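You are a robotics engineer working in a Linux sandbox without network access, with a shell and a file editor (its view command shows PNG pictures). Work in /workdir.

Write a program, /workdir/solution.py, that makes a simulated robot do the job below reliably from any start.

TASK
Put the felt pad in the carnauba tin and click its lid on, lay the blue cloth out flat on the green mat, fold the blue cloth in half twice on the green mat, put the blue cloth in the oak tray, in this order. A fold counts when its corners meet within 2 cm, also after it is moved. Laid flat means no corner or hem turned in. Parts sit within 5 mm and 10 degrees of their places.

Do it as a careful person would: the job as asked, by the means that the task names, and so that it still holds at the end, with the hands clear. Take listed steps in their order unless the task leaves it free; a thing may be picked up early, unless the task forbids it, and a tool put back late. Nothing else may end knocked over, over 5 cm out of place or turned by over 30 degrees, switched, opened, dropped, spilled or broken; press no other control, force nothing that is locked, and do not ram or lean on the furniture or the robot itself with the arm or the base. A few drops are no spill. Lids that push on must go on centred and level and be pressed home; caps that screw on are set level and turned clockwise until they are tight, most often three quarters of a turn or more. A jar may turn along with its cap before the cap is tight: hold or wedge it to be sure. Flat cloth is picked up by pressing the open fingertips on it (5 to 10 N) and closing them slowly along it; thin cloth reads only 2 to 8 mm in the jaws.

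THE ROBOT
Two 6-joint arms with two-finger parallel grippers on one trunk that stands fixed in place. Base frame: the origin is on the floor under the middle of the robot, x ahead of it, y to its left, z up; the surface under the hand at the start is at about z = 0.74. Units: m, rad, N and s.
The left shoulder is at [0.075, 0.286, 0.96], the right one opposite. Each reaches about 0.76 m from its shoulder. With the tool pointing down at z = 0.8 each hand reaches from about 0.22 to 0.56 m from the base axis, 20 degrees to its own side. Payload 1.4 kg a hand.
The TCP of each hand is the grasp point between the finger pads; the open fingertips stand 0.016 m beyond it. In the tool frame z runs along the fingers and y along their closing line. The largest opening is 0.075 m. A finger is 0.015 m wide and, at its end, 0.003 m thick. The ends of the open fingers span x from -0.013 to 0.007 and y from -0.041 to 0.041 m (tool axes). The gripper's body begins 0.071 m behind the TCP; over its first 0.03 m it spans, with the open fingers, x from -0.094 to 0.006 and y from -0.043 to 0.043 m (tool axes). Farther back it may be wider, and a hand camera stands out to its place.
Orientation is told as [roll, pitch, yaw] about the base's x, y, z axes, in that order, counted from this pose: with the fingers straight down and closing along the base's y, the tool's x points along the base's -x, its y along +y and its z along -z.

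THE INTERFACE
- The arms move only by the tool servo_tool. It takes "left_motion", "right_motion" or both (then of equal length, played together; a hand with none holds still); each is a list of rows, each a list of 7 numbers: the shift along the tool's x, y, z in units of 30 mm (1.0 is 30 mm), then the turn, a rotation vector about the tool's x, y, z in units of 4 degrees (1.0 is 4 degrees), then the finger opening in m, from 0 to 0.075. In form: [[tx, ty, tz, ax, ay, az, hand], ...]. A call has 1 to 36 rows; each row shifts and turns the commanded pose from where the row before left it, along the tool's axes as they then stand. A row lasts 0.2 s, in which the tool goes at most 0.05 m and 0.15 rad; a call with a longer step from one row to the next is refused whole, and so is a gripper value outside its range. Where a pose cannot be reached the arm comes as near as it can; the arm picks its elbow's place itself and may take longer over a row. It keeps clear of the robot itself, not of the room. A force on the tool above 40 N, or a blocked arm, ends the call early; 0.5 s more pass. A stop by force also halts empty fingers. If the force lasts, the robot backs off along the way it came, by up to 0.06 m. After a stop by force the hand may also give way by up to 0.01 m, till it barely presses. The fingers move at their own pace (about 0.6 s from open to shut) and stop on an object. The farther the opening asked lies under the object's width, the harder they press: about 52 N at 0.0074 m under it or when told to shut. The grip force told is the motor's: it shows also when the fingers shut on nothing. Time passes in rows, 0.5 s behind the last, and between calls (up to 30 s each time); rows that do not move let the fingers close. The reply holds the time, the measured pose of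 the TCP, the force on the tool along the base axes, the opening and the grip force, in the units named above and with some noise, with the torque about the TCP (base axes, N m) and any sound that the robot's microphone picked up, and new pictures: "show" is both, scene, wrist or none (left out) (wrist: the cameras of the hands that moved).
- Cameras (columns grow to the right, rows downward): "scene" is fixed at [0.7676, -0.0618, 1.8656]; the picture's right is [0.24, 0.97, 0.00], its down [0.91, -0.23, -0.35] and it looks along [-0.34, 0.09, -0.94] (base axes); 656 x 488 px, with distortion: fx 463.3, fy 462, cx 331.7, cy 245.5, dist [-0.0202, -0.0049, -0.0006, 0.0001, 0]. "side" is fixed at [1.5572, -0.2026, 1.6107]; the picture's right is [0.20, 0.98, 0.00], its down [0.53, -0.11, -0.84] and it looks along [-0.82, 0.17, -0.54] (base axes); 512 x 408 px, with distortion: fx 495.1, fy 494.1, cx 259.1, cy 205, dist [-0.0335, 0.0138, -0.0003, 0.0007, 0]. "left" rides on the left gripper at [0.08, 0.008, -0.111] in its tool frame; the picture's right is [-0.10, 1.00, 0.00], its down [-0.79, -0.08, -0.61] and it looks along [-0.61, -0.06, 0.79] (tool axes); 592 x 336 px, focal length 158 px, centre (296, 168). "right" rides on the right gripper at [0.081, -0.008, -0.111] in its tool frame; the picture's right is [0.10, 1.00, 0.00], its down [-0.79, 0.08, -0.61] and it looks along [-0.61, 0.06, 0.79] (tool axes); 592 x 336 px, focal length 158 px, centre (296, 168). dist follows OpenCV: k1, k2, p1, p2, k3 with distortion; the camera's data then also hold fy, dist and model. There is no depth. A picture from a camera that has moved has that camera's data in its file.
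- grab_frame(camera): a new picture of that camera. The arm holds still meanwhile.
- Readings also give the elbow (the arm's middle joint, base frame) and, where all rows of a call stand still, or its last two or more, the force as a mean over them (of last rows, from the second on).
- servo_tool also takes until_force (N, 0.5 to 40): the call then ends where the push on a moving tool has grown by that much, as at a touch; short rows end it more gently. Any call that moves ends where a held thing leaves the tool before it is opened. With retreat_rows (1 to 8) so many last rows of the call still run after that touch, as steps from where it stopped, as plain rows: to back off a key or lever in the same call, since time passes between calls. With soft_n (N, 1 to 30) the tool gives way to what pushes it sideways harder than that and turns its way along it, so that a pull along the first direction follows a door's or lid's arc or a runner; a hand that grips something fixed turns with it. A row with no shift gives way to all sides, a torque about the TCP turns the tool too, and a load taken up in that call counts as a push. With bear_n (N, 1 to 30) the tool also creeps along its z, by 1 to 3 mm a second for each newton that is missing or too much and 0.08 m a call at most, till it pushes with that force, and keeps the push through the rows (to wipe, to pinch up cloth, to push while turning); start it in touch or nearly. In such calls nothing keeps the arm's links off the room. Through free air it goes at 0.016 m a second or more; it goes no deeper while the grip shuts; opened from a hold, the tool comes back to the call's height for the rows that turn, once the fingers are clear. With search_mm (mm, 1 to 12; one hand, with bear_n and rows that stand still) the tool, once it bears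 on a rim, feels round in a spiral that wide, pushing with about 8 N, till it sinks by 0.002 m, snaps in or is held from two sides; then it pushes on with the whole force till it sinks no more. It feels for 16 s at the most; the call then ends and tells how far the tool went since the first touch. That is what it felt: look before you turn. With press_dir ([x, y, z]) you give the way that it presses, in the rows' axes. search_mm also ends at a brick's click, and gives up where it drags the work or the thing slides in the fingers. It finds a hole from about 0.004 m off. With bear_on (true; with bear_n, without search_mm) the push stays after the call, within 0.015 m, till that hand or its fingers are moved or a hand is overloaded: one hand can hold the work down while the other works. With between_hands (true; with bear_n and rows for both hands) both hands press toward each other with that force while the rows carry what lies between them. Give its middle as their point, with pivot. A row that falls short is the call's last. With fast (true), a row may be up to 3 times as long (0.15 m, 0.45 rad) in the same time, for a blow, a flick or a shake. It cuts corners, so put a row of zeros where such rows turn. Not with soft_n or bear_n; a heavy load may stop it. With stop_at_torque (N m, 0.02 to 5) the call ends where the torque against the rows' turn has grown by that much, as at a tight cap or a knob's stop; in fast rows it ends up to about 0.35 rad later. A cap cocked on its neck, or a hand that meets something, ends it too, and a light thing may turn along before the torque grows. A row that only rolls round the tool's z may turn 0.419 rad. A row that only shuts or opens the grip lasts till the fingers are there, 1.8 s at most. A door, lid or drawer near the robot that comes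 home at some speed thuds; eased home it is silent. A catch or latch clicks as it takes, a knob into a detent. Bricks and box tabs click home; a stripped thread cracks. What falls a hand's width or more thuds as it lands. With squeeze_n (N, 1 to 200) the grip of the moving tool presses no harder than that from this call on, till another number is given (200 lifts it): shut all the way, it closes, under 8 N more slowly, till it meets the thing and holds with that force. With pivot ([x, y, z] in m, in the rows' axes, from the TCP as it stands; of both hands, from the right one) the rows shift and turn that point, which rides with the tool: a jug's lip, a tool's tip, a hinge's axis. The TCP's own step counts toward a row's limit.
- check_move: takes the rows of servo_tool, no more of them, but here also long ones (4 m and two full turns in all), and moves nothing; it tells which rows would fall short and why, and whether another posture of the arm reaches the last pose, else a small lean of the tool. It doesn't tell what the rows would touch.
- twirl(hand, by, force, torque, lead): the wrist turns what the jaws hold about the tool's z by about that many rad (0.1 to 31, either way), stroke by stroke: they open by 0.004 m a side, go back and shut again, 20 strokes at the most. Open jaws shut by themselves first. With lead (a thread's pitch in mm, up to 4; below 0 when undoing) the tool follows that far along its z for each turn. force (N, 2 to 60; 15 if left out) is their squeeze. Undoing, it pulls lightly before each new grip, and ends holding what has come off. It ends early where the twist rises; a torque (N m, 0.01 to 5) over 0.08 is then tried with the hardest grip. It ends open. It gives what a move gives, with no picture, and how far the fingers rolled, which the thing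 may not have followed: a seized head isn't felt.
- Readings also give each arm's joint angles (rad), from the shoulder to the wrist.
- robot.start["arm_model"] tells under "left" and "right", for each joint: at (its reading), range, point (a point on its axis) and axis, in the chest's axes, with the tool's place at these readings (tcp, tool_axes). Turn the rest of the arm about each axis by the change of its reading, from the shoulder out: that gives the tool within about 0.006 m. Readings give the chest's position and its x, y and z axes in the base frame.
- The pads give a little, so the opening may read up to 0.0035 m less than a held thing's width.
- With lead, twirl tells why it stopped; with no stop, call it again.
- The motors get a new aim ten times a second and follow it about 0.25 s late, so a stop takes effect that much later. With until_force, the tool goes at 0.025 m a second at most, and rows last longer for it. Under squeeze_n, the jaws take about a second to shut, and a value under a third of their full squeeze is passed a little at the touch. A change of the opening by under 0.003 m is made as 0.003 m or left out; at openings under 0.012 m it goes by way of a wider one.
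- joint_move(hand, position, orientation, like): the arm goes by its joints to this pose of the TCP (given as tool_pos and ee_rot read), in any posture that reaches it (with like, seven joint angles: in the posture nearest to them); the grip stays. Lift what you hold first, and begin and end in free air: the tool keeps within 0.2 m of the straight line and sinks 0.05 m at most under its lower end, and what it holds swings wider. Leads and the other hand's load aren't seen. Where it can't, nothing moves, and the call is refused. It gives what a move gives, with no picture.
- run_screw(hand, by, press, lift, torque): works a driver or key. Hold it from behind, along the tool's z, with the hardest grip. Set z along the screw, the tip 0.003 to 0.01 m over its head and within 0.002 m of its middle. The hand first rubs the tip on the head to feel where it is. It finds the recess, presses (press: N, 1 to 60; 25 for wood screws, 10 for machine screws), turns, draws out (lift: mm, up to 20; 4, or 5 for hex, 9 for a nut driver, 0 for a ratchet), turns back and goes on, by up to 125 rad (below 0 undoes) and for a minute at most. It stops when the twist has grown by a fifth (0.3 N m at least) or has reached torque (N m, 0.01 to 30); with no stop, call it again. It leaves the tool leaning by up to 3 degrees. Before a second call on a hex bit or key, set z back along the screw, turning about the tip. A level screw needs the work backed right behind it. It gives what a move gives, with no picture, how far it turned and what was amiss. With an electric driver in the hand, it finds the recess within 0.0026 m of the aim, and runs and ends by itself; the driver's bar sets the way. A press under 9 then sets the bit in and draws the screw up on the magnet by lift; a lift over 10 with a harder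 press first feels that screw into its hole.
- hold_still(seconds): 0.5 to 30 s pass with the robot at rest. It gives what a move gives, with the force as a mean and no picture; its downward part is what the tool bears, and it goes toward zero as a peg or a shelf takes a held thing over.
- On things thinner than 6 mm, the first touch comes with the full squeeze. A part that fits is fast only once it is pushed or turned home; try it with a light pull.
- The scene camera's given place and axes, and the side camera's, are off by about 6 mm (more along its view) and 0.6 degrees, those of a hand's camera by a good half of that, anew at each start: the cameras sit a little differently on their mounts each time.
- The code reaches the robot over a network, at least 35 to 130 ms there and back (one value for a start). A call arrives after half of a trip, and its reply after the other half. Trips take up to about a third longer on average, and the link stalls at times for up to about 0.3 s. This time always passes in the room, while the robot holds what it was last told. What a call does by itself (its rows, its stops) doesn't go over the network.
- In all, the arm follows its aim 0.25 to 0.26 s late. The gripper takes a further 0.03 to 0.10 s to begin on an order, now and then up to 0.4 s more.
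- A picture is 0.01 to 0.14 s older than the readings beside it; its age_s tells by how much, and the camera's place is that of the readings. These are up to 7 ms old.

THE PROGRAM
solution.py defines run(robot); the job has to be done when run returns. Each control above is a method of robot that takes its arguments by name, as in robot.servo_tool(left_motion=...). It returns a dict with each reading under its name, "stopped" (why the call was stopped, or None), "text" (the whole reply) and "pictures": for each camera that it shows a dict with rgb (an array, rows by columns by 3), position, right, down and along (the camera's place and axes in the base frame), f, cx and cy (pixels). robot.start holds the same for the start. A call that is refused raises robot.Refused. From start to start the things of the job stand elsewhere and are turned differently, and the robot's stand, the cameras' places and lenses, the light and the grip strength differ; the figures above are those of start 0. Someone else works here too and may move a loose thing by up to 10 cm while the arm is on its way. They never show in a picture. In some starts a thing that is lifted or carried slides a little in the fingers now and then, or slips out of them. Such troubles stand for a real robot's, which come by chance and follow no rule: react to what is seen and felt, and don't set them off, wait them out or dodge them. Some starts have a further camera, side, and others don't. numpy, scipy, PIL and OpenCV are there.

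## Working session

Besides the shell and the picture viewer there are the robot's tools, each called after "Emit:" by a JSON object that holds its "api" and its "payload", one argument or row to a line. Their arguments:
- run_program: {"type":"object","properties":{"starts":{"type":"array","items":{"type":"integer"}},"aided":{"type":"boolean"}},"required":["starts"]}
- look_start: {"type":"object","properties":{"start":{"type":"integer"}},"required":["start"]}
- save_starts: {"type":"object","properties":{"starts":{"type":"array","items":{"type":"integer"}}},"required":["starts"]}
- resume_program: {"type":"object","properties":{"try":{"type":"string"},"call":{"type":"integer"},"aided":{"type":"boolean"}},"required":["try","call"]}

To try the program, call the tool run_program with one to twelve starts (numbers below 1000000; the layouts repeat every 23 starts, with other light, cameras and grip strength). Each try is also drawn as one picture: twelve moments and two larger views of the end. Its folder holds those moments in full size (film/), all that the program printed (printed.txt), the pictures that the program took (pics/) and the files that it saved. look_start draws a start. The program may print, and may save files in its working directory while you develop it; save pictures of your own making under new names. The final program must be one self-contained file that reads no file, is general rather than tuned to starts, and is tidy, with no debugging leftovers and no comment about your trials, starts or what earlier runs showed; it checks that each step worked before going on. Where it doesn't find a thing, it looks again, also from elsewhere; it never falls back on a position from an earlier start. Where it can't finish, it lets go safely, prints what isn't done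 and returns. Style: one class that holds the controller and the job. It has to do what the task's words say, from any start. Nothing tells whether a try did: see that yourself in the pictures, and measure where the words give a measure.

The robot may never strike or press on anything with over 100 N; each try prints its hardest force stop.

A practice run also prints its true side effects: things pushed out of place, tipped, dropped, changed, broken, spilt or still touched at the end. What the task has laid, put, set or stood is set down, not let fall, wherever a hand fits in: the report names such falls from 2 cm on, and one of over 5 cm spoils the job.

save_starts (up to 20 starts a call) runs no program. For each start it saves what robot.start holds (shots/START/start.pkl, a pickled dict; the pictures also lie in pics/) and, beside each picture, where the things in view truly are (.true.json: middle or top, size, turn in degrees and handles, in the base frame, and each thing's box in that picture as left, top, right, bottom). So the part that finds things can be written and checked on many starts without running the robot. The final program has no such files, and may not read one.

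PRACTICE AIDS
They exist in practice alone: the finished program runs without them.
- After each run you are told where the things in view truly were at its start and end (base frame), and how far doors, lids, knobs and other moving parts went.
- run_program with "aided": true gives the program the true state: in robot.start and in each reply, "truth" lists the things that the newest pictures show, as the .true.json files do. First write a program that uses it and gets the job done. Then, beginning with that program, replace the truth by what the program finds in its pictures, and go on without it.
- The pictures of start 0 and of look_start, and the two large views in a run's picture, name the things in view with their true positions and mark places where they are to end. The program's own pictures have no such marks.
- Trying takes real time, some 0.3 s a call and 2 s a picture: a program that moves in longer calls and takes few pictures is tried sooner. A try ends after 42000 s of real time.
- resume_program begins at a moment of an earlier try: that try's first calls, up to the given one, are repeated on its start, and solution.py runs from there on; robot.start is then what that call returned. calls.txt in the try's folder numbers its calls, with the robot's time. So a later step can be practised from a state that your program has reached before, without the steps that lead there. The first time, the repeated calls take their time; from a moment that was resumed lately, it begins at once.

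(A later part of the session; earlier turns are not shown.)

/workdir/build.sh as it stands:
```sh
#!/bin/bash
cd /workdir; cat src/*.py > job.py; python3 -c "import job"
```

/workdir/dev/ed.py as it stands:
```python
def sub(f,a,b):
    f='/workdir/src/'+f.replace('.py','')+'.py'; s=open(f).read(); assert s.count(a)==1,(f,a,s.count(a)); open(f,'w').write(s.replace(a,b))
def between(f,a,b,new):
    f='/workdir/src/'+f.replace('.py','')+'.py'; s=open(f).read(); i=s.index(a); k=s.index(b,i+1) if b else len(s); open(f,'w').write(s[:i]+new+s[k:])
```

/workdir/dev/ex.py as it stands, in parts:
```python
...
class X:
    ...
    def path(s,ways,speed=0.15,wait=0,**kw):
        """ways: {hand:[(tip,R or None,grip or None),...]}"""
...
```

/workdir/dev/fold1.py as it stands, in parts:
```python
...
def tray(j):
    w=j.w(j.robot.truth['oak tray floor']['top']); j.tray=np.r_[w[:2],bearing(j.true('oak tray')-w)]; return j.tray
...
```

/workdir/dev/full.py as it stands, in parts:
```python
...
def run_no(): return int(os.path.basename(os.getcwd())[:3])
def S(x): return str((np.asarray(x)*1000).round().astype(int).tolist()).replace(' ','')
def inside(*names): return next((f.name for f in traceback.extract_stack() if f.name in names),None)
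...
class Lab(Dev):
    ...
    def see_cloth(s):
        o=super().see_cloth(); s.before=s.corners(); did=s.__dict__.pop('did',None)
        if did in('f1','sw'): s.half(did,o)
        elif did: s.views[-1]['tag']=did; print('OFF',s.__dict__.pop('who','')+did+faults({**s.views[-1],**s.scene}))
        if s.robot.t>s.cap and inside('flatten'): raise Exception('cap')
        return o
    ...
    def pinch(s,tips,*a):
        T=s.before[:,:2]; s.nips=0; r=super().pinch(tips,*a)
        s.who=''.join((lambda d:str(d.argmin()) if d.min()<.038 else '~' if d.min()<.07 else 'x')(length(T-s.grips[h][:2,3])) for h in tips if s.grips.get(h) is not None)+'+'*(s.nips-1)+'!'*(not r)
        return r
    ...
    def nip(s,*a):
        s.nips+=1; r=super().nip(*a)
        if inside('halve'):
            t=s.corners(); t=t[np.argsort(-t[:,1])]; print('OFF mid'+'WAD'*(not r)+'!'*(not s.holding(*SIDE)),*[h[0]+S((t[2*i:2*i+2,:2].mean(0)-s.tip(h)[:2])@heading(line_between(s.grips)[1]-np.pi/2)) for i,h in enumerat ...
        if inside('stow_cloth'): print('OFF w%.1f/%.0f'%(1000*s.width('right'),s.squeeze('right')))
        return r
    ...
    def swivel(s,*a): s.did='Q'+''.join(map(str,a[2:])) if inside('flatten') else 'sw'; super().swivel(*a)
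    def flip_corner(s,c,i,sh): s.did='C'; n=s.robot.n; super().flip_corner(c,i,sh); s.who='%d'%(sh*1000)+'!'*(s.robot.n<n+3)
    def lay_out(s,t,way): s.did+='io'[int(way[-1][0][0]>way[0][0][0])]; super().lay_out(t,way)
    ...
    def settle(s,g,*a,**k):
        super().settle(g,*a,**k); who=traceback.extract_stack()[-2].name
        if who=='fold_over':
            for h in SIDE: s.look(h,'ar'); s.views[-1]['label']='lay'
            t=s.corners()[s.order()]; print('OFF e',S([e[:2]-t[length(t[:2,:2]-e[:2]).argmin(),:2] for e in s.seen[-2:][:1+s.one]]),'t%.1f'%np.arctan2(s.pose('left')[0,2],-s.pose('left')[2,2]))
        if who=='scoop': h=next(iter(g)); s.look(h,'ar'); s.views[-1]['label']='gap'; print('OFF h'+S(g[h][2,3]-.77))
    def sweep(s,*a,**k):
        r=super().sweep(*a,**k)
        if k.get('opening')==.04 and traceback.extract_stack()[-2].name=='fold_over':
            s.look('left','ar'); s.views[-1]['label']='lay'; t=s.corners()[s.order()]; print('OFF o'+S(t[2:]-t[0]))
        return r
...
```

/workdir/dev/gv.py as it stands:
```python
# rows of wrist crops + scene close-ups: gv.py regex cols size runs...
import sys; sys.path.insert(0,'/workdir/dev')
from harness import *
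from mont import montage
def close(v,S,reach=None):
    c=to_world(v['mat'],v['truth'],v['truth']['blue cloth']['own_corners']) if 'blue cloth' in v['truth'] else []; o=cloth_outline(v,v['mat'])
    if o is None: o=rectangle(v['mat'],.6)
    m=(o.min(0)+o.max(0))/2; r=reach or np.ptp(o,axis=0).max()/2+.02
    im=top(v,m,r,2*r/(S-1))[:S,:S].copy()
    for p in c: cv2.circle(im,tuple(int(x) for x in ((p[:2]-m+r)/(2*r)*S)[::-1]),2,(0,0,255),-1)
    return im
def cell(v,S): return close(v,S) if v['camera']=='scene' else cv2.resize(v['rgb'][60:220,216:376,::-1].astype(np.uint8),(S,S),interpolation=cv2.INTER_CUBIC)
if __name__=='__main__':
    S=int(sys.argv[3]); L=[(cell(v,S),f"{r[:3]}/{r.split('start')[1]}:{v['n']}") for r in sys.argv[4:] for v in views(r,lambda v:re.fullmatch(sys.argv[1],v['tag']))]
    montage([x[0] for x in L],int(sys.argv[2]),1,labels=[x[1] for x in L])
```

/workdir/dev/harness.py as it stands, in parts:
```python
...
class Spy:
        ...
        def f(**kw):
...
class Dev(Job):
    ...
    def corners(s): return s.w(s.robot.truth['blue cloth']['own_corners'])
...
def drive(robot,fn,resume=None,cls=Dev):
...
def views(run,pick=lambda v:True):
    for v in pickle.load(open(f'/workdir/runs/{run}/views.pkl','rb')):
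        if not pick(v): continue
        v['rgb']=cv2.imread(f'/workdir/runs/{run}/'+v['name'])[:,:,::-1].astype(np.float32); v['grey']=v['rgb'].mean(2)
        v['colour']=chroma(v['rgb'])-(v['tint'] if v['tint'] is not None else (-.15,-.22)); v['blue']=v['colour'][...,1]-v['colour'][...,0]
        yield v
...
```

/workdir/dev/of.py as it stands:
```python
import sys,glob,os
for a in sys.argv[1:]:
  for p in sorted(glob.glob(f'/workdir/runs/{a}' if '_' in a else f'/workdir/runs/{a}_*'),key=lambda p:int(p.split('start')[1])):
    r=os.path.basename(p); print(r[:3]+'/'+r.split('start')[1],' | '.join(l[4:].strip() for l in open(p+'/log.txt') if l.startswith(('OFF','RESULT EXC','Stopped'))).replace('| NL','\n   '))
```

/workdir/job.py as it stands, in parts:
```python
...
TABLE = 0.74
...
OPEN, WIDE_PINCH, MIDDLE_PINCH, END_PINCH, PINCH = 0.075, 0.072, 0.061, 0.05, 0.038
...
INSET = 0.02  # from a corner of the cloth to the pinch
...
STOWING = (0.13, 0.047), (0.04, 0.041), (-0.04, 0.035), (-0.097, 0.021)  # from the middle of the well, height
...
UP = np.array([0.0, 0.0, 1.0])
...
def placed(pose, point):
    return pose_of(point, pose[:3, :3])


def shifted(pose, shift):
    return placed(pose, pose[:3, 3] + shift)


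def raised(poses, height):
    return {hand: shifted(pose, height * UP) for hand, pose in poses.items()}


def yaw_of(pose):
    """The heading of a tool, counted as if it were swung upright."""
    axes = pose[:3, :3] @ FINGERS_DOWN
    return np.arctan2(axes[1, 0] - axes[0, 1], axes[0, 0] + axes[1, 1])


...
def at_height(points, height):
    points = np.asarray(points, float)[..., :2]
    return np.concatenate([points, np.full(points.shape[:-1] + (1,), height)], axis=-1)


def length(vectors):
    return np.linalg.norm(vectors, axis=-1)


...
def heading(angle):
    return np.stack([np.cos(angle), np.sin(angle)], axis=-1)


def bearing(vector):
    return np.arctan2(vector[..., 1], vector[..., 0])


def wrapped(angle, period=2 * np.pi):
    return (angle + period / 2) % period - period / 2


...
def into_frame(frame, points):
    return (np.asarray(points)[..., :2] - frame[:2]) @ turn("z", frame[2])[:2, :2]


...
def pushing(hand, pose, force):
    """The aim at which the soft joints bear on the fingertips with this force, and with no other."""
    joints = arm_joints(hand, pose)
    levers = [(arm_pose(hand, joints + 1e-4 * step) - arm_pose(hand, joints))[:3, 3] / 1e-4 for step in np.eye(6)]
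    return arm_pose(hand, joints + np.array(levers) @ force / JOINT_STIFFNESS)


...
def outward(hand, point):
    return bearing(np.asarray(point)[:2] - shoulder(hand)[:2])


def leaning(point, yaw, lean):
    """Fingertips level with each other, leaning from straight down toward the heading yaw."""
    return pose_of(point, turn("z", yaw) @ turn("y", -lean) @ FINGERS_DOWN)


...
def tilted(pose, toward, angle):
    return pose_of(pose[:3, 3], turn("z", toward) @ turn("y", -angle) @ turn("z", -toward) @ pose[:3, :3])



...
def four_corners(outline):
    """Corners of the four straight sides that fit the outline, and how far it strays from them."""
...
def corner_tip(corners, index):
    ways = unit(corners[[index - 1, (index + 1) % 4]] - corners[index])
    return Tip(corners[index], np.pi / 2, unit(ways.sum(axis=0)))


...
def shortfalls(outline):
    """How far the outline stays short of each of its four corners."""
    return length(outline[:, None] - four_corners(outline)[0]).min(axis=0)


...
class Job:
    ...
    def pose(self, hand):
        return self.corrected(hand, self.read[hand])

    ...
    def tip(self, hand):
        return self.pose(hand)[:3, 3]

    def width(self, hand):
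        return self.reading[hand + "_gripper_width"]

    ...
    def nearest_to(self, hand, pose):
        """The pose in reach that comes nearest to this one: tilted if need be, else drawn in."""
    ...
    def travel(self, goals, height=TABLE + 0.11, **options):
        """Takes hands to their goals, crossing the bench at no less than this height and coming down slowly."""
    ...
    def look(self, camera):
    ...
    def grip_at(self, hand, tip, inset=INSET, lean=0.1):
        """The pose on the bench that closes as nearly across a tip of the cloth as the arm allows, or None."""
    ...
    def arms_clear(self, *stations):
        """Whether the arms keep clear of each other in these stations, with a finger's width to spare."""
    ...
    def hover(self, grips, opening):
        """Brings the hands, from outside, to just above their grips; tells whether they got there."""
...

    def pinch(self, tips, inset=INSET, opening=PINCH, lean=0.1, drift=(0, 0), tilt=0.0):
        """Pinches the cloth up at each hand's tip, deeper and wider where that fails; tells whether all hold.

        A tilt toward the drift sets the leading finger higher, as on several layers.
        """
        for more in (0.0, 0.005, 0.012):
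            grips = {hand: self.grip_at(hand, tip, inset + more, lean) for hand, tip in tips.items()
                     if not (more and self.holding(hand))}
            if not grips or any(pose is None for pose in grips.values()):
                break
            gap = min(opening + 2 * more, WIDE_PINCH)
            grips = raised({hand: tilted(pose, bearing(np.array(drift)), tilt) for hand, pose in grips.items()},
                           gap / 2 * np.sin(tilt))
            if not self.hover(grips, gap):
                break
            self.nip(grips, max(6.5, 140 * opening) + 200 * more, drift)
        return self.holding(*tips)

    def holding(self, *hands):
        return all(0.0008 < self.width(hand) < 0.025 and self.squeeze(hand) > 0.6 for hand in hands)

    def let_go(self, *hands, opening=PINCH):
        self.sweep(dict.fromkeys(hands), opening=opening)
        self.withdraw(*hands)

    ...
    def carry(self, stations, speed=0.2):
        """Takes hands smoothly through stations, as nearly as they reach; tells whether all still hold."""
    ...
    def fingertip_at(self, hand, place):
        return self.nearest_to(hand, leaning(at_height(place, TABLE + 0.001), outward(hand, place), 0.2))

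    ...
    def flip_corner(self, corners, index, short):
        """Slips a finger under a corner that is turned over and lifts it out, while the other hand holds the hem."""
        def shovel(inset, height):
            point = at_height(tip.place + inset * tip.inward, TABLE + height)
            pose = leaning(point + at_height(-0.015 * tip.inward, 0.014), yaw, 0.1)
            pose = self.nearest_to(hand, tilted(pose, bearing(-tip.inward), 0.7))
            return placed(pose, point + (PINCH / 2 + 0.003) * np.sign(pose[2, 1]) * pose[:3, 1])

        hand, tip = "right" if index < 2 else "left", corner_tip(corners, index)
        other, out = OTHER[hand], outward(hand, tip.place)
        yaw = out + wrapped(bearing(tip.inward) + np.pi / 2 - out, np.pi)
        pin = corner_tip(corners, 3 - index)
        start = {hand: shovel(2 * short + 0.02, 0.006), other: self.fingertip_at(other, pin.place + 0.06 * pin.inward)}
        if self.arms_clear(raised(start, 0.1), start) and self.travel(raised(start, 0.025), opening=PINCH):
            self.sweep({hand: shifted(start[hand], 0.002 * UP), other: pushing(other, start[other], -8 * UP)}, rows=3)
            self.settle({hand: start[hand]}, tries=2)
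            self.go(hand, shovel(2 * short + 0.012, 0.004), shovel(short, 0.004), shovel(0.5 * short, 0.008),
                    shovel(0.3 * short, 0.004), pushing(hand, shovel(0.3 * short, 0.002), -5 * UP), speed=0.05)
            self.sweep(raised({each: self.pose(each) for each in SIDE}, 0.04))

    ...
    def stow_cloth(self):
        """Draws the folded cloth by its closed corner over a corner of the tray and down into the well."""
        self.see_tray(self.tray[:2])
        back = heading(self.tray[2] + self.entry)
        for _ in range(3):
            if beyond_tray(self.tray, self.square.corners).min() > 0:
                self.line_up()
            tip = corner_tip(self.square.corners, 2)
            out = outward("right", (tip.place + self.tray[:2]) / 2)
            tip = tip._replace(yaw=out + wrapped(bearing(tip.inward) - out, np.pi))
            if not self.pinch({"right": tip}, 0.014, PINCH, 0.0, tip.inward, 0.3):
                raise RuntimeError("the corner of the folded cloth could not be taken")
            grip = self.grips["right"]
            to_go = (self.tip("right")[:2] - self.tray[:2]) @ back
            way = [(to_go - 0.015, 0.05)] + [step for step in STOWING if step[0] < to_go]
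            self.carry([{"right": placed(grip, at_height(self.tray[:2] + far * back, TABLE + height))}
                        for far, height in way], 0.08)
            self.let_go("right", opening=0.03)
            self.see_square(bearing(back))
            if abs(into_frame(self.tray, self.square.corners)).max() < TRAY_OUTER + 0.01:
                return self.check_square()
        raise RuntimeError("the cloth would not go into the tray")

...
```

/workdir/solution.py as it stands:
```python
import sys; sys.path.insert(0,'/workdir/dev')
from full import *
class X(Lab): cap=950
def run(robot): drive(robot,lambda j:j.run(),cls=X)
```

```bash
cd /workdir && cat dev/harness.py; cat dev/sc2.py; cat dev/fv.py; ls runs/204_start230 | head -20
```

```text
import sys, os, time, pickle, copy, traceback, shutil, re
sys.path[:0]=['/workdir','/workdir/dev']
import job
from job import *
np.set_printoptions(precision=3,suppress=True,linewidth=220)
Square.__new__.__defaults__=(None,)
class Spy:
    def __init__(s,robot): s.r=robot; s.start=robot.start; s.Refused=robot.Refused; s.n=0; s.truth={}; s.take(robot.start); s.job=None; s.states={}; s.t=robot.start.get('time_s',0)
    def take(s,r):
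        for t in r.get('truth') or []: s.truth[t['name']+(' floor' if t['name']=='oak tray' and 'top' in t else '')]=t
    def __getattr__(s,name):
        def f(**kw):
            if s.job: s.states[s.n]={k:(v if k=='gripper' else copy.deepcopy(v)) for k,v in s.job.__dict__.items() if k not in('robot','views','scene')}
            t=time.time(); r=getattr(s.r,name)(**kw); s.n+=1; s.take(r)
            if name in('servo_tool','joint_move'):
                j=s.job; j.note(r); who=[f.name for f in traceback.extract_stack()[:-1] if f.name not in('play','move','go','travel')][-1]
                extra=[l for l in r['text'].split('\n') if 'reach' in l or not re.match(r'(left|right)[_ ]|time_s|chest|stopped in',l)]
                print(f"#{s.n} t{r['time_s']:.0f}+{r['time_s']-s.t:.1f} {who}",*[f"{h[0]}{j.tip(h)} F{np.round(r[h+'_wrist_force']).astype(int)} w{r[h+'_gripper_width']*1000:.1f} g{r[h+'_grasp_force']:.0f}" for h in SIDE if h+'_motion' in kw or kw.get('hand')==h],(r['stopped'] or '')[:175],*extra)
                s.t=r['time_s']
            return r
        return f
class Dev(Job):
    def __init__(s,robot,state=None):
        spy=Spy(robot); s.views=[]
        if state is None: super().__init__(spy)
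        else: s.__dict__.update(state); s.robot=spy
        spy.job=s
    def look(s,camera,tag=None):
        v=super().look(camera); tag=tag or traceback.extract_stack()[-2].name
        name=f'v/{s.robot.n:03d}_{camera}_{tag}.png'; os.makedirs('v',exist_ok=True); cv2.imwrite(name,v['rgb'][:,:,::-1].astype(np.uint8))
        s.views.append(dict({k:x for k,x in v.items() if k not in('rgb','grey','colour','blue')},name=name,n=s.robot.n,camera=camera,tag=tag,tint=s.tint[camera],truth=copy.deepcopy(s.robot.truth),mat=s.mat,tray=s.tray,hands={h:s.pose(h) for h in SIDE},widths={h:s.width(h) for h in SIDE}))
        return v
    def snap(s,tag,*cams):
        for c in cams:
            try: s.look(c,tag)
            except s.robot.Refused: pass
        if 'blue cloth' in s.robot.truth: print('   ',tag,s.corners().round(3).tolist(),s.robot.truth['blue cloth'].get('lies_open'),s.robot.truth['blue cloth']['top_z'])
    def w(s,p): return to_world(s.mat,s.robot.truth,p)
    def corners(s): return s.w(s.robot.truth['blue cloth']['own_corners'])
    def true(s,name): return s.w(s.robot.truth[name]['centre'])
    def fit_arm(s,hand,views):
        t=time.process_time(); r=super().fit_arm(hand,views); print('fit',hand,'px',r,'cpu %.1f'%(time.process_time()-t),((s.errors[hand]-USUAL_ERRORS)/ERROR_SPREAD).round(1)); return r
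def to_world(mat,truth,p):
    p=np.array(p,float); m=truth['green mat']['top']; p[...,:2]=from_frame(mat,p[...,:2]-m[:2]); return p
def start_no(): return int(re.search(r'start(\d+)',os.getcwd()).group(1))
def drive(robot,fn,resume=None,cls=Dev):
    out=sys.stdout; sys.stdout=open('log.txt','w',buffering=1); shutil.copy('/workdir/job.py','job_used.py'); t=time.time()
    j=cls(robot,state_at(*resume) if resume else None); msg=None
    if resume: j.robot.n=resume[1]
    try: msg=fn(j)
    except Exception as e: traceback.print_exc(file=sys.stdout); msg='EXC '+repr(e)
    finally:
        j.robot.states[j.robot.n]={k:v for k,v in j.__dict__.items() if k not in('robot','views','scene')}
        pickle.dump(j.views,open('views.pkl','wb')); pickle.dump(j.robot.states,open('states.pkl','wb')); print('RESULT',msg); sys.stdout=out
    print(msg or '','real %.0f cpu %.0f'%(time.time()-t,time.process_time()))
def views(run,pick=lambda v:True):
    for v in pickle.load(open(f'/workdir/runs/{run}/views.pkl','rb')):
        if not pick(v): continue
        v['rgb']=cv2.imread(f'/workdir/runs/{run}/'+v['name'])[:,:,::-1].astype(np.float32); v['grey']=v['rgb'].mean(2)
        v['colour']=chroma(v['rgb'])-(v['tint'] if v['tint'] is not None else (-.15,-.22)); v['blue']=v['colour'][...,1]-v['colour'][...,0]
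        yield v
def top(v,middle,reach,step=0.001,z=TABLE):
    return np.nan_to_num(sample(v['rgb'],project(v,at_height(grid(middle,reach,step),z))))[:,:,::-1].astype(np.uint8).copy()
def offline(run,n):
    j=Job.__new__(Job); j.__dict__.update(state_at(run,n)); return j
def state_at(run,n):
    S=pickle.load(open(f'/workdir/runs/{run}/states.pkl','rb')); return dict(dict(grips={}),**S[n])|dict(aim=S[n-1]['aim'],opening=S[n-1]['opening'])
import sys; sys.path.insert(0,'/workdir/dev')
from gv import *
L=[];N=[]
for r in sys.argv[2:]:
    r,_,ns=r.partition(':'); a,b=map(int,ns.split('-'))
    for v in views(r,lambda v:a<=v['n']<=b):
        L.append(cv2.resize(v['rgb'][60:240,186:406,::-1].astype(np.uint8),(264,216),interpolation=cv2.INTER_CUBIC) if v['camera']!='scene' else close(v,216)); N.append(r.split('start')[1]+':%d %s %s'%(v['n'],v['camera'][0],v.get('label','')))
montage(L,int(sys.argv[1]),1,labels=N)
# fv.py cols size run:from-to ... scene close-ups
import sys; sys.path.insert(0,'/workdir/dev')
from gv import *
L=[];N=[]
for r in sys.argv[3:]:
    r,_,ns=r.partition(':'); a,b=map(int,(ns or '0-99999').split('-'))
    for v in views(r,lambda v:a<=v['n']<=b and v['camera']=='scene' and v['mat'] is not None):
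        L.append(close(v,int(sys.argv[2]))); N.append(r.split('start')[1]+':%d %s'%(v['n'],v['tag']))
montage(L,int(sys.argv[1]),1,labels=N)
calls.txt
film
film.png
job_used.py
log.txt
pics
printed.txt
solution.py
states.pkl
v
views.pkl
```

```bash
cd /workdir && python dev/fv.py 6 250 204_start230:0-260 && python -c "
import cv2; print(cv2.imread('view/m.png').shape)"
```

```text
(750, 1500, 3)
```

View /workdir/view/m.png

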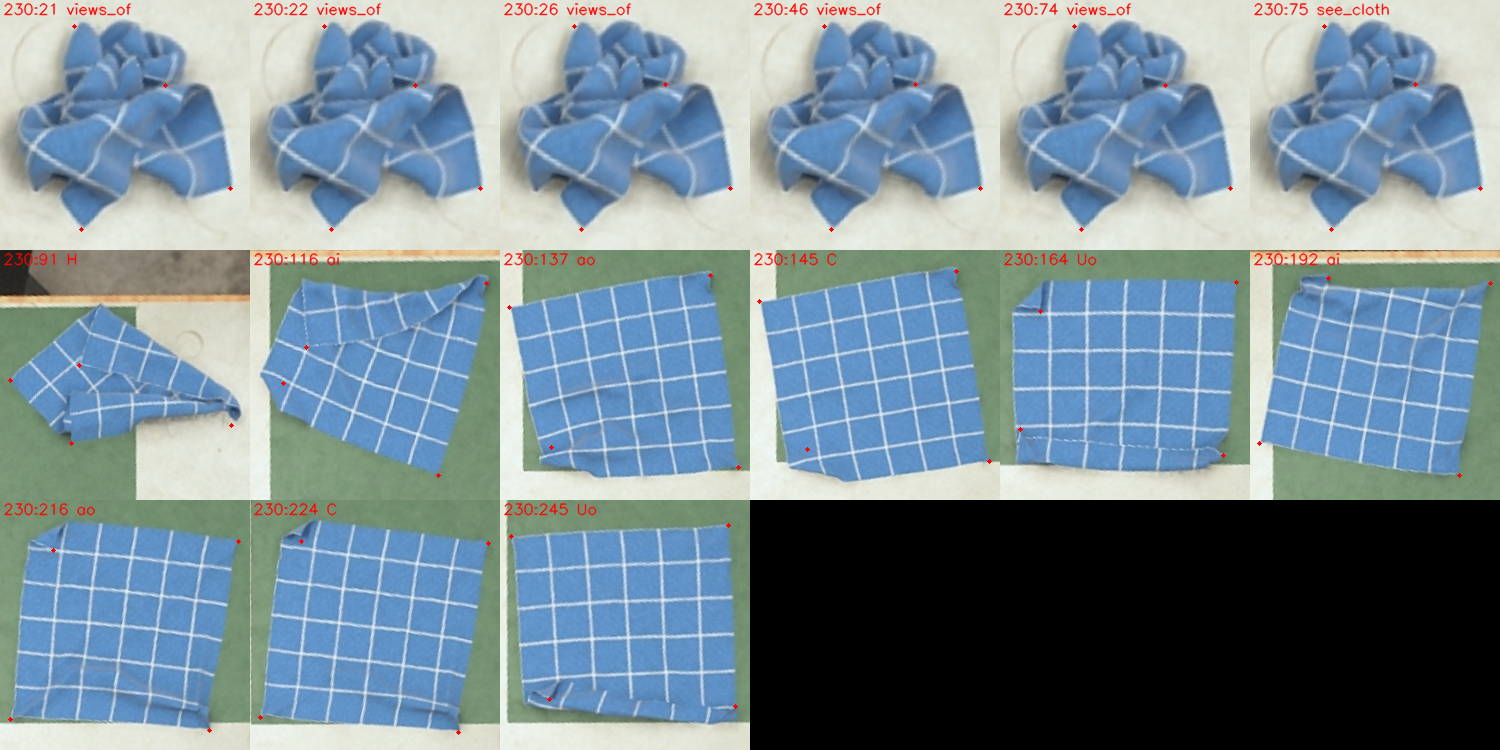

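```bash
cd /workdir/dev && cat > e.py <<'EOF'
from ed import *
between('70_cloth','    def pinch(self, tips','    def holding(', '''    def pinch(self, tips, inset=INSET, opening=PINCH, lean=0.1, drift=(0, 0), thickness=0.0):
        """Pinches the cloth up at each hand's tip, deeper and wider where that fails; tells whether all hold."""
        for more in (0.0, 0.005, 0.012):
            grips = {hand: self.grip_at(hand, tip, inset + more, lean) for hand, tip in tips.items()
                     if not (more and self.holding(hand))}
            if not grips or any(pose is None for pose in grips.values()):
                break
            grips = raised(grips, thickness)
            if not self.hover(grips, min(opening + 2 * more, WIDE_PINCH)):
                break
            self.nip(grips, max(6.5, 140 * opening) + 200 * more, drift)
        return self.holding(*tips)

''')
between('70_cloth','            tip = tip._replace(yaw=out + wrapped(bearing(tip.inward) - out, np.pi))','            self.let_go("right", opening=0.03)','''            tip = tip._replace(yaw=out + wrapped(bearing(tip.inward) - out, np.pi))
            lean = 0.3 * heading(tip.yaw) @ tip.inward
            if not self.pinch({"right": tip}, 0.015, PINCH, lean, tip.inward, 0.005):
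                raise RuntimeError("the corner of the folded cloth could not be taken")
            yaw, to_go = yaw_of(self.grips["right"]), (self.tip("right")[:2] - self.tray[:2]) @ back
            way = [(to_go - 0.015, 0.05)] + [step for step in STOWING if step[0] < to_go]
            self.carry([{"right": leaning(at_height(self.tray[:2] + far * back, TABLE + height), yaw, lean)}
                        for far, height in way], 0.08)
''')
sub('70_cloth','''            self.sweep({hand: shifted(start[hand], 0.002 * UP), other: pushing(other, start[other], -8 * UP)}, rows=3)
''','''            self.sweep(raised(start, 0.002), {hand: None, other: pushing(other, start[other], -8 * UP)}, rows=3)
''')
EOF
python e.py && cd .. && ./build.sh && cat > dev/x1.py <<'EOF'
import sys; sys.path.insert(0,'/workdir/dev')
from full import *
class X(Lab):
    def go(s,hand,*poses,**k):
        if not inside('flip_corner'): return super().go(hand,*poses,**k)
        for p in poses:
            super().go(hand,p,**k); s.look(hand,'ar'); s.views[-1]['label']='flip'; s.rep(hand)
    def rep(s,hand):
        t=s.corners(); c=t[length(t[:,:2]-s.c0[:2]).argmin()]; p=s.pose(hand); f=p[:3,3]-(s.width(hand)/2+.003)*np.sign(p[2,1])*p[:3,1]
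        print('OFF c',S(np.r_[into_frame(s.c0,c),c[2]-TABLE]),'f',S(np.r_[into_frame(s.c0,f),f[2]-TABLE]))
def exp(j):
    for k in range(2):
        o=j.see_cloth(); c=four_corners(o)[0]; sh=shortfalls(o); i=sh.argmax(); tip=corner_tip(c,i); j.c0=np.r_[tip.place,bearing(tip.inward)]
        print('OFF short',S(sh)); j.rep('right')
        j.flip_corner(c,i,sh[i])
    j.see_cloth(); j.rep('right')
def run(robot): drive(robot,exp,resume=('204_start230',215),cls=X)
EOF
cp dev/x1.py solution.py; sed -n 212,226p runs/204_start230/calls.txt | cut -c1-120
```

```text
212 373.2 s servo_tool
213 374.1 s servo_tool
214 375.3 s servo_tool
215 380.4 s servo_tool
216 380.5 s grab_frame
217 380.7 s check_move
218 385.8 s servo_tool
219 387.0 s servo_tool
220 387.9 s servo_tool
221 390.9 s servo_tool
222 392.1 s servo_tool
223 396.4 s servo_tool
224 396.5 s grab_frame
225 397.0 s check_move
226 397.1 s check_move
```

Emit:
{"api": "resume_program", "payload": {
  "try": "204_start230",
  "call": 215,
  "aided": true
}}

```text
start 230: the program ran to its end; ended at 419 s after 36 calls; force stops 0; side effects: none; picture: runs/205_start230/film.png
truly, at the start (base frame, m): felt pad middle [0.379, -0.412, 0.757], turned 95.0 degrees; carnauba tin lid middle [0.506, -0.334, 0.765], turned 5.0 degrees; blue cloth middle [0.497, 0.381, 0.759], its own corners [[0.464, 0.439, 0.741], [0.408, 0.352, 0.753], [0.602, 0.358, 0.741], [0.563, 0.501, 0.741]], 25% lying open; green mat top [0.47, 0.02, 0.74], turned -90.0 degrees; oak tray top [0.355, -0.394, 0.748], turned 95.0 degrees; oak tray middle [0.397, -0.39, 0.756], turned 95.0 degrees; carnauba wax tin middle [0.515, -0.429, 0.769], turned 95.0 degrees
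truly, at the end (base frame, m): felt pad middle [0.516, -0.431, 0.777], turned 98.0 degrees; carnauba tin lid middle [0.517, -0.43, 0.787], turned -7.0 degrees; blue cloth middle [0.534, -0.005, 0.742], its own corners [[0.672, -0.188, 0.745], [0.368, -0.133, 0.768], [0.4, 0.181, 0.743], [0.709, 0.13, 0.745]], 97% lying open; green mat top [0.47, 0.02, 0.74], turned -90.0 degrees; oak tray top [0.355, -0.394, 0.748], turned 95.0 degrees; oak tray middle [0.397, -0.39, 0.756], turned 95.0 degrees; carnauba wax tin middle [0.517, -0.43, 0.769], turned 96.0 degrees
 real 88 cpu 2
```

```bash
cd /workdir; python dev/of.py 205; python dev/sc2.py 6 205_start230:0-999
```

```text
205/230 30+ao22(63o./..) | short [32,2,1,6] | c [63,-5,5] f [-360,-215,241] | c [63,-5,6] f [78,1,6] | c [36,-1,8] f [36,2,4] | c [10,5,27] f [17,2,7] | c [0,10,22] f [12,1,6] | c [-6,10,13] f [13,0,3] | 32C20(46o./..) | short [29,5,1,4] | c [47,-4,26] f [-342,-239,238] | c [43,-3,24] f [71,1,6] | c [34,-2,28] f [32,1,4] | c [2,4,17] f [17,1,7] | c [1,5,15] f [13,1,7] | c [-2,5,7] f [14,1,3] | 28C8(20o./..) | c [17,0,28] f [-340,-239,242]
```

View /workdir/view/m.png

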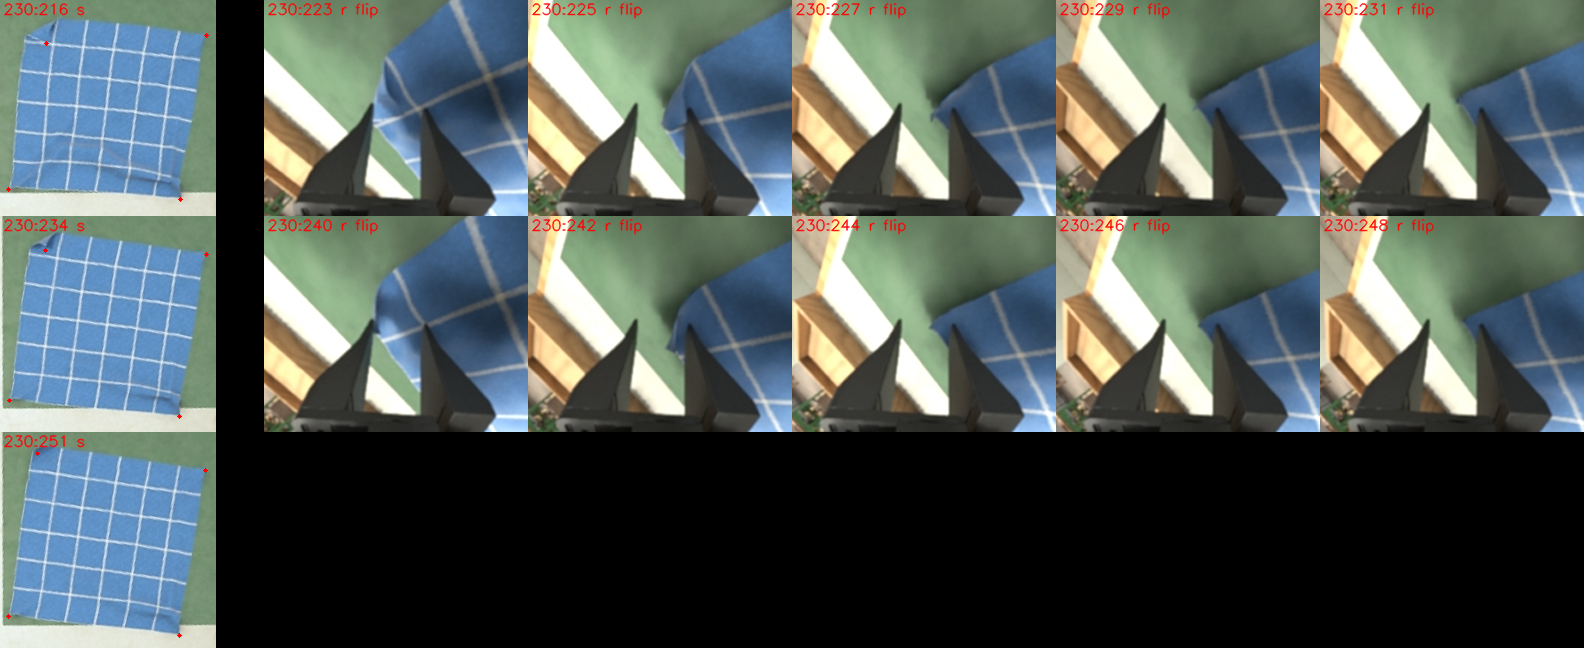

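```bash
cd /workdir && cat > dev/x1.py <<'EOF'
import sys; sys.path.insert(0,'/workdir/dev')
from full import *
class X(Lab):
    def flip_corner(self, corners, index, short):
        def shovel(inset, height, tilt=0.7):
            point = at_height(tip.place + inset * tip.inward, TABLE + height)
            pose = leaning(point + at_height(-0.015 * tip.inward, 0.014), yaw, 0.1)
            pose = self.nearest_to(hand, tilted(pose, bearing(-tip.inward), tilt))
            return placed(pose, point + (PINCH / 2 + 0.003) * np.sign(pose[2, 1]) * pose[:3, 1])
        def see(): self.look(hand,'ar'); self.views[-1]['label']='flip'; self.rep(hand)
        hand, tip = "right" if index < 2 else "left", corner_tip(corners, index)
        other, out = OTHER[hand], outward(hand, tip.place)
        yaw = out + wrapped(bearing(tip.inward) + np.pi / 2 - out, np.pi)
        pin = corner_tip(corners, 3 - index)
        start = {hand: shovel(2 * short + 0.02, 0.006), other: self.fingertip_at(other, pin.place + 0.06 * pin.inward)}
        if self.arms_clear(raised(start, 0.1), start) and self.travel(raised(start, 0.025), opening=PINCH):
            self.sweep(raised(start, 0.002), {hand: None, other: pushing(other, start[other], -8 * UP)}, rows=3)
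            self.settle({hand: start[hand]}, tries=2)
            self.go(hand, shovel(2 * short + 0.012, 0.004), shovel(short, 0.004), shovel(0.5 * short, 0.008),
                    shovel(0.3 * short, 0.004), pushing(hand, shovel(0.3 * short, 0.002), -5 * UP), speed=0.05)
            see(); v=run_no()-206
            if v==0:
                self.go(hand,None,rows=36); see()
            if v==1:
                self.go(hand, pushing(hand, shovel(0.3*short-0.02, 0.002), -5 * UP), speed=0.05); see()
            if v==2:
                self.go(hand, pushing(hand, shovel(0.3*short, 0.002), -15 * UP), speed=0.05); see()
            self.sweep(raised({each: self.pose(each) for each in SIDE}, 0.04))
    def rep(s,hand):
        t=s.corners(); c=t[length(t[:,:2]-s.c0[:2]).argmin()]; p=s.pose(hand); f=p[:3,3]-(s.width(hand)/2+.003)*np.sign(p[2,1])*p[:3,1]
        print('OFF c',S(np.r_[into_frame(s.c0,c),c[2]-TABLE]),'f',S(np.r_[into_frame(s.c0,f),f[2]-TABLE]))
def exp(j):
    for k in range(1):
        o=j.see_cloth(); c=four_corners(o)[0]; sh=shortfalls(o); i=sh.argmax(); tip=corner_tip(c,i); j.c0=np.r_[tip.place,bearing(tip.inward)]
        j.flip_corner(c,i,sh[i])
    j.see_cloth(); j.rep('right')
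def run(robot): drive(robot,exp,resume=('204_start230',215),cls=X)
EOF
cp dev/x1.py solution.py
```

```text
(no output)
```

Emit:
{"api": "resume_program", "payload": {
  "try": "204_start230",
  "call": 215,
  "aided": true
}}

```text
start 230: the program ran to its end; ended at 405 s after 12 calls; force stops 0; side effects: none; picture: runs/206_start230/film.png
truly, at the start (base frame, m): felt pad middle [0.379, -0.412, 0.757], turned 95.0 degrees; carnauba tin lid middle [0.506, -0.334, 0.765], turned 5.0 degrees; blue cloth middle [0.497, 0.381, 0.759], its own corners [[0.464, 0.439, 0.741], [0.408, 0.352, 0.753], [0.602, 0.358, 0.741], [0.563, 0.501, 0.741]], 25% lying open; green mat top [0.47, 0.02, 0.74], turned -90.0 degrees; oak tray top [0.355, -0.394, 0.748], turned 95.0 degrees; oak tray middle [0.397, -0.39, 0.756], turned 95.0 degrees; carnauba wax tin middle [0.515, -0.429, 0.769], turned 95.0 degrees
truly, at the end (base frame, m): carnauba tin lid middle [0.517, -0.43, 0.787], turned -7.0 degrees; blue cloth middle [0.538, -0.003, 0.743], its own corners [[0.682, -0.179, 0.745], [0.387, -0.127, 0.77], [0.401, 0.181, 0.743], [0.702, 0.135, 0.748]], 94% lying open; green mat top [0.47, 0.02, 0.74], turned -90.0 degrees; oak tray top [0.355, -0.394, 0.748], turned 95.0 degrees; oak tray middle [0.397, -0.39, 0.756], turned 95.0 degrees; carnauba wax tin middle [0.517, -0.43, 0.769], turned 96.0 degrees
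 real 50 cpu 1
```

Emit:
{"api": "resume_program", "payload": {
  "try": "204_start230",
  "call": 215,
  "aided": true
}}

```text
start 230: the program ran to its end; ended at 398 s after 12 calls; force stops 0; side effects: none; picture: runs/207_start230/film.png
truly, at the start (base frame, m): felt pad middle [0.379, -0.412, 0.757], turned 95.0 degrees; carnauba tin lid middle [0.506, -0.334, 0.765], turned 5.0 degrees; blue cloth middle [0.497, 0.381, 0.759], its own corners [[0.464, 0.439, 0.741], [0.408, 0.352, 0.753], [0.602, 0.358, 0.741], [0.563, 0.501, 0.741]], 25% lying open; green mat top [0.47, 0.02, 0.74], turned -90.0 degrees; oak tray top [0.355, -0.394, 0.748], turned 95.0 degrees; oak tray middle [0.397, -0.39, 0.756], turned 95.0 degrees; carnauba wax tin middle [0.515, -0.429, 0.769], turned 95.0 degrees
truly, at the end (base frame, m): carnauba tin lid middle [0.517, -0.43, 0.787], turned -7.0 degrees; blue cloth middle [0.536, -0.004, 0.742], its own corners [[0.679, -0.182, 0.745], [0.377, -0.133, 0.769], [0.399, 0.18, 0.743], [0.702, 0.134, 0.748]], 95% lying open; green mat top [0.47, 0.02, 0.74], turned -90.0 degrees; oak tray top [0.355, -0.394, 0.748], turned 95.0 degrees; oak tray middle [0.397, -0.39, 0.756], turned 95.0 degrees; carnauba wax tin middle [0.517, -0.43, 0.769], turned 96.0 degrees
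 real 35 cpu 1
```

Emit:
{"api": "resume_program", "payload": {
  "try": "204_start230",
  "call": 215,
  "aided": true
}}

```text
start 230: the program ran to its end; ended at 399 s after 12 calls; force stops 0; side effects: none; picture: runs/208_start230/film.png
truly, at the start (base frame, m): felt pad middle [0.379, -0.412, 0.757], turned 95.0 degrees; carnauba tin lid middle [0.506, -0.334, 0.765], turned 5.0 degrees; blue cloth middle [0.497, 0.381, 0.759], its own corners [[0.464, 0.439, 0.741], [0.408, 0.352, 0.753], [0.602, 0.358, 0.741], [0.563, 0.501, 0.741]], 25% lying open; green mat top [0.47, 0.02, 0.74], turned -90.0 degrees; oak tray top [0.355, -0.394, 0.748], turned 95.0 degrees; oak tray middle [0.397, -0.39, 0.756], turned 95.0 degrees; carnauba wax tin middle [0.515, -0.429, 0.769], turned 95.0 degrees
truly, at the end (base frame, m): carnauba tin lid middle [0.517, -0.43, 0.787], turned -7.0 degrees; blue cloth middle [0.536, -0.003, 0.742], its own corners [[0.68, -0.181, 0.745], [0.395, -0.122, 0.769], [0.398, 0.181, 0.743], [0.704, 0.136, 0.747]], 95% lying open; green mat top [0.47, 0.02, 0.74], turned -90.0 degrees; oak tray top [0.355, -0.394, 0.748], turned 95.0 degrees; oak tray middle [0.397, -0.39, 0.756], turned 95.0 degrees; carnauba wax tin middle [0.517, -0.43, 0.769], turned 96.0 degrees
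 real 37 cpu 1
```

```bash
cd /workdir; python dev/of.py 206 207 208
```

```text
206/230 30+ao22(63o./..) | c [-2,7,14] f [15,1,3] | c [-2,7,14] f [15,1,3] | c [26,1,30] f [-363,-217,240]
207/230 30+ao22(63o./..) | c [-2,6,14] f [15,2,3] | c [-4,6,16] f [9,1,2] | c [14,3,29] f [-363,-217,240]
208/230 30+ao22(63o./..) | c [-3,6,12] f [15,1,2] | c [-4,6,12] f [17,0,0] | c [35,0,29] f [-363,-217,239]
```

```bash
cd /workdir && python dev/fv.py 7 220 204_start231:90-480
```

```text
(no output)
```

View /workdir/view/m.png

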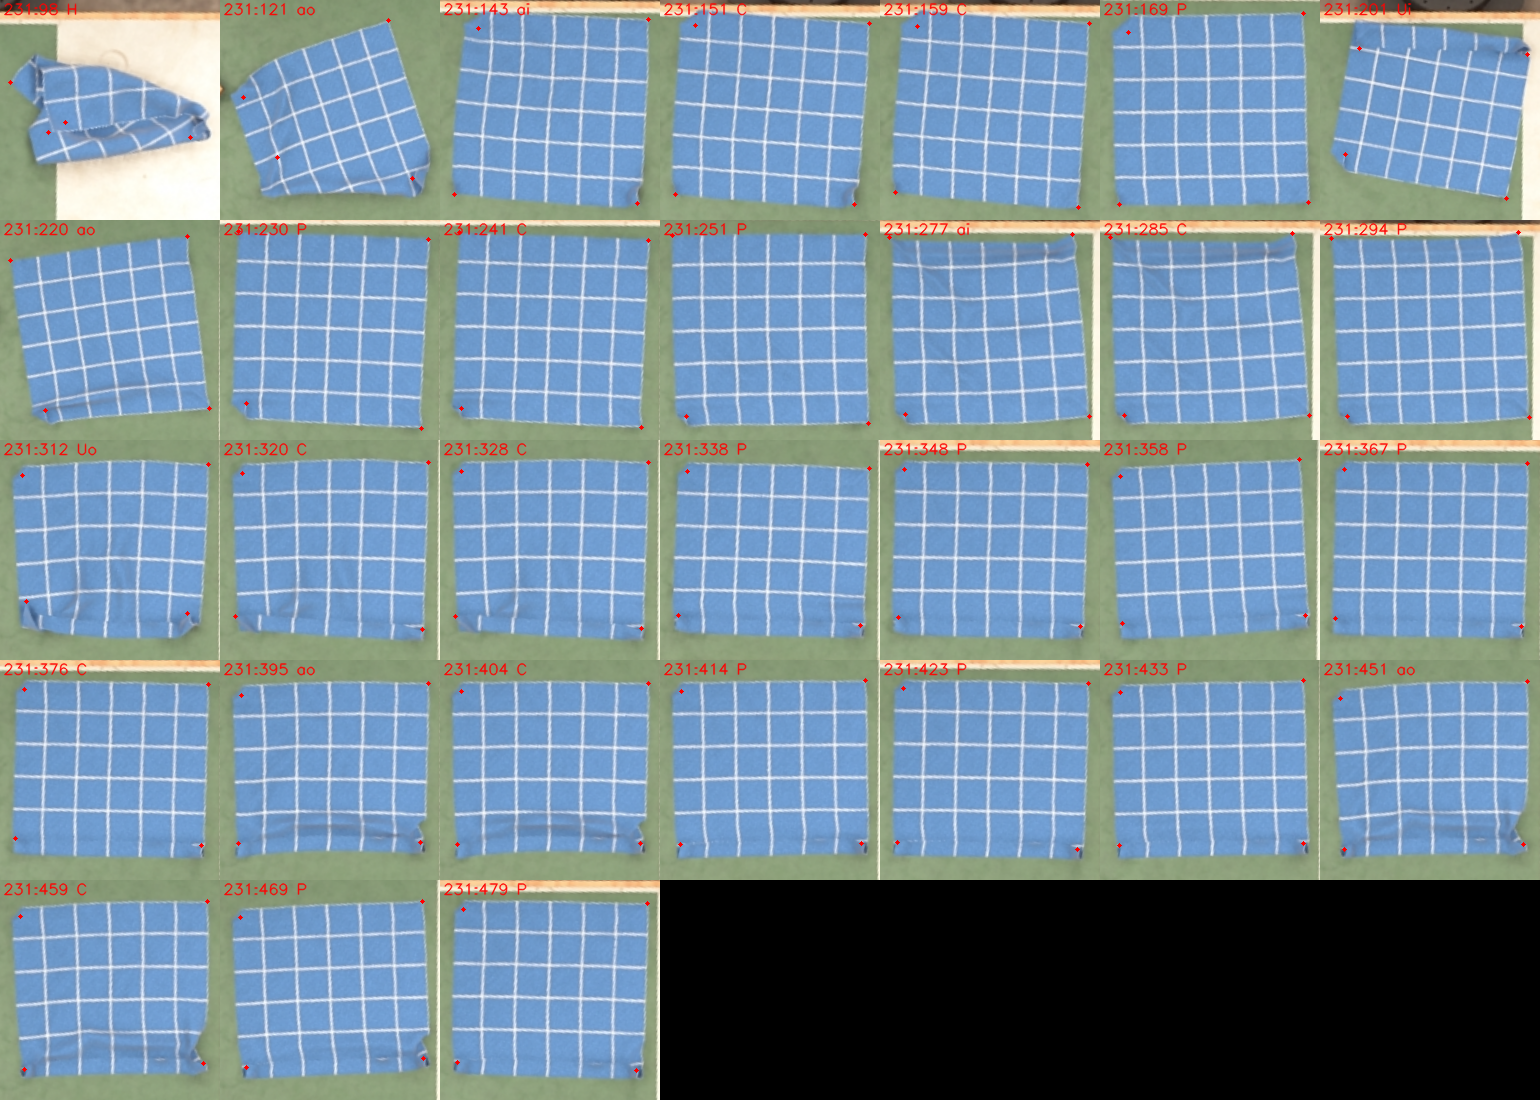

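```bash
cd /workdir && cat > dev/x2.py <<'EOF'
import sys; sys.path.insert(0,'/workdir/dev')
from full import *
class X(Lab):
    tilt=0.03
    def flip_corner(self, corners, index, short):
        def see(): self.look(hand,'ar'); self.views[-1]['label']='flip'; self.rep(hand)
        hand, tip = "right" if index < 2 else "left", corner_tip(corners, index)
        out = outward(hand, tip.place)
        yaw = out + wrapped(bearing(tip.inward) + np.pi / 2 - out, np.pi)
        inset=2*short+0.014; gap=min(inset,OPEN)
        pose=self.nearest_to(hand, tilted(leaning(at_height(tip.place+inset*tip.inward,TABLE+.001),yaw,.1),bearing(-tip.inward),self.tilt))
        self.travel({hand: shifted(pose,.02*UP)}, opening=0.0); self.settle({hand: shifted(pose,.02*UP)},within=.003,tries=1)
        self.go(hand,pose,pushing(hand,pose,-4*UP),rows=2); see()
        for part in (.33,.66,1):
            end=shifted(pose,at_height(-part*gap/2*tip.inward,0))
            self.go(hand,pushing(hand,end,-4*UP),opening=part*gap,rows=3); see()
        self.go(hand,shifted(self.pose(hand),.04*UP))
    def rep(s,hand):
        t=s.corners(); c=t[length(t[:,:2]-s.c0[:2]).argmin()]; p=s.pose(hand); f=p[:3,3]+(s.width(hand)/2+.003)*np.sign(-p[:2,1]@heading(s.c0[2]))*p[:3,1]
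        print('OFF c',S(np.r_[into_frame(s.c0,c),c[2]-TABLE]),'f',S(np.r_[into_frame(s.c0,f),f[2]-TABLE]),'w'+S(s.width(hand)))
def exp(j,n=2):
    for k in range(n):
        o=j.see_cloth(); c=four_corners(o)[0]; sh=shortfalls(o); i=sh.argmax(); tip=corner_tip(c,i); j.c0=np.r_[tip.place,bearing(tip.inward)]
        print('OFF short',S(sh)); j.rep('right')
        j.flip_corner(c,i,sh[i])
    print('OFF short',S(shortfalls(j.see_cloth()))); j.rep('right')
def run(robot): drive(robot,exp,resume=('204_start230',215),cls=X)
EOF
cp dev/x2.py solution.py
```

```text
(no output)
```

Emit:
{"api": "resume_program", "payload": {
  "try": "204_start230",
  "call": 215,
  "aided": true
}}

```text
start 230: the program ran to its end; ended at 413 s after 26 calls; force stops 0; side effects: none; picture: runs/209_start230/film.png
truly, at the start (base frame, m): felt pad middle [0.379, -0.412, 0.757], turned 95.0 degrees; carnauba tin lid middle [0.506, -0.334, 0.765], turned 5.0 degrees; blue cloth middle [0.497, 0.381, 0.759], its own corners [[0.464, 0.439, 0.741], [0.408, 0.352, 0.753], [0.602, 0.358, 0.741], [0.563, 0.501, 0.741]], 25% lying open; green mat top [0.47, 0.02, 0.74], turned -90.0 degrees; oak tray top [0.355, -0.394, 0.748], turned 95.0 degrees; oak tray middle [0.397, -0.39, 0.756], turned 95.0 degrees; carnauba wax tin middle [0.515, -0.429, 0.769], turned 95.0 degrees
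truly, at the end (base frame, m): carnauba tin lid middle [0.517, -0.43, 0.787], turned -7.0 degrees; blue cloth middle [0.533, -0.006, 0.742], its own corners [[0.679, -0.183, 0.745], [0.373, -0.138, 0.767], [0.391, 0.172, 0.743], [0.703, 0.137, 0.743]], 96% lying open; green mat top [0.47, 0.02, 0.74], turned -90.0 degrees; oak tray top [0.355, -0.394, 0.748], turned 95.0 degrees; oak tray middle [0.397, -0.39, 0.756], turned 95.0 degrees; carnauba wax tin middle [0.517, -0.43, 0.769], turned 96.0 degrees
 real 67 cpu 1
```

```bash
cd /workdir; python dev/of.py 209; python dev/sc2.py 5 209_start230:0-999
```

```text
209/230 30+ao22(63o./..) | short [32,2,1,6] | c [63,-5,5] f [-439,-195,241] w75 | c [63,-5,5] f [76,0,3] w0 | c [58,-5,2] f [57,1,4] w25 | c [35,-6,11] f [36,1,4] w49 | c [9,-7,12] f [11,1,3] w75 | short [19,4,1,3] | c [32,-5,26] f [-430,-194,238] w75 | c [34,-6,26] f [50,0,4] w0 | c [24,-4,25] f [37,-1,4] w17 | c [16,4,17] f [24,-1,4] w34 | c [4,3,0] f [9,-1,4] w51 | short [10,4,1,3] | c [19,1,27] f [-429,-195,239] w75
```

```bash
cd /workdir && python - <<'EOF'
s=open('dev/x2.py').read()
s=s.replace("        self.go(hand,shifted(self.pose(hand),.04*UP))\n","""        part=self.part; end=tilted(shifted(pose,at_height(-part*gap/2*tip.inward,0)),bearing(-tip.inward),-self.tilt)
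        self.go(hand,pushing(hand,placed(end,(shifted(pose,at_height(-gap/2*tip.inward,0)))[:3,3]),-7*UP),rows=2); see()
        self.go(hand,pushing(hand,end,-7*UP),opening=part*gap,rows=6); see()
        self.go(hand,shifted(self.pose(hand),.04*UP))
""").replace("    tilt=0.03\n","    tilt=0.03; part=.5\n").replace("def exp(j,n=2)","def exp(j,n=1)")
open('dev/x3.py','w').write(s)
EOF
cp dev/x3.py solution.py
```

```text
(no output)
```

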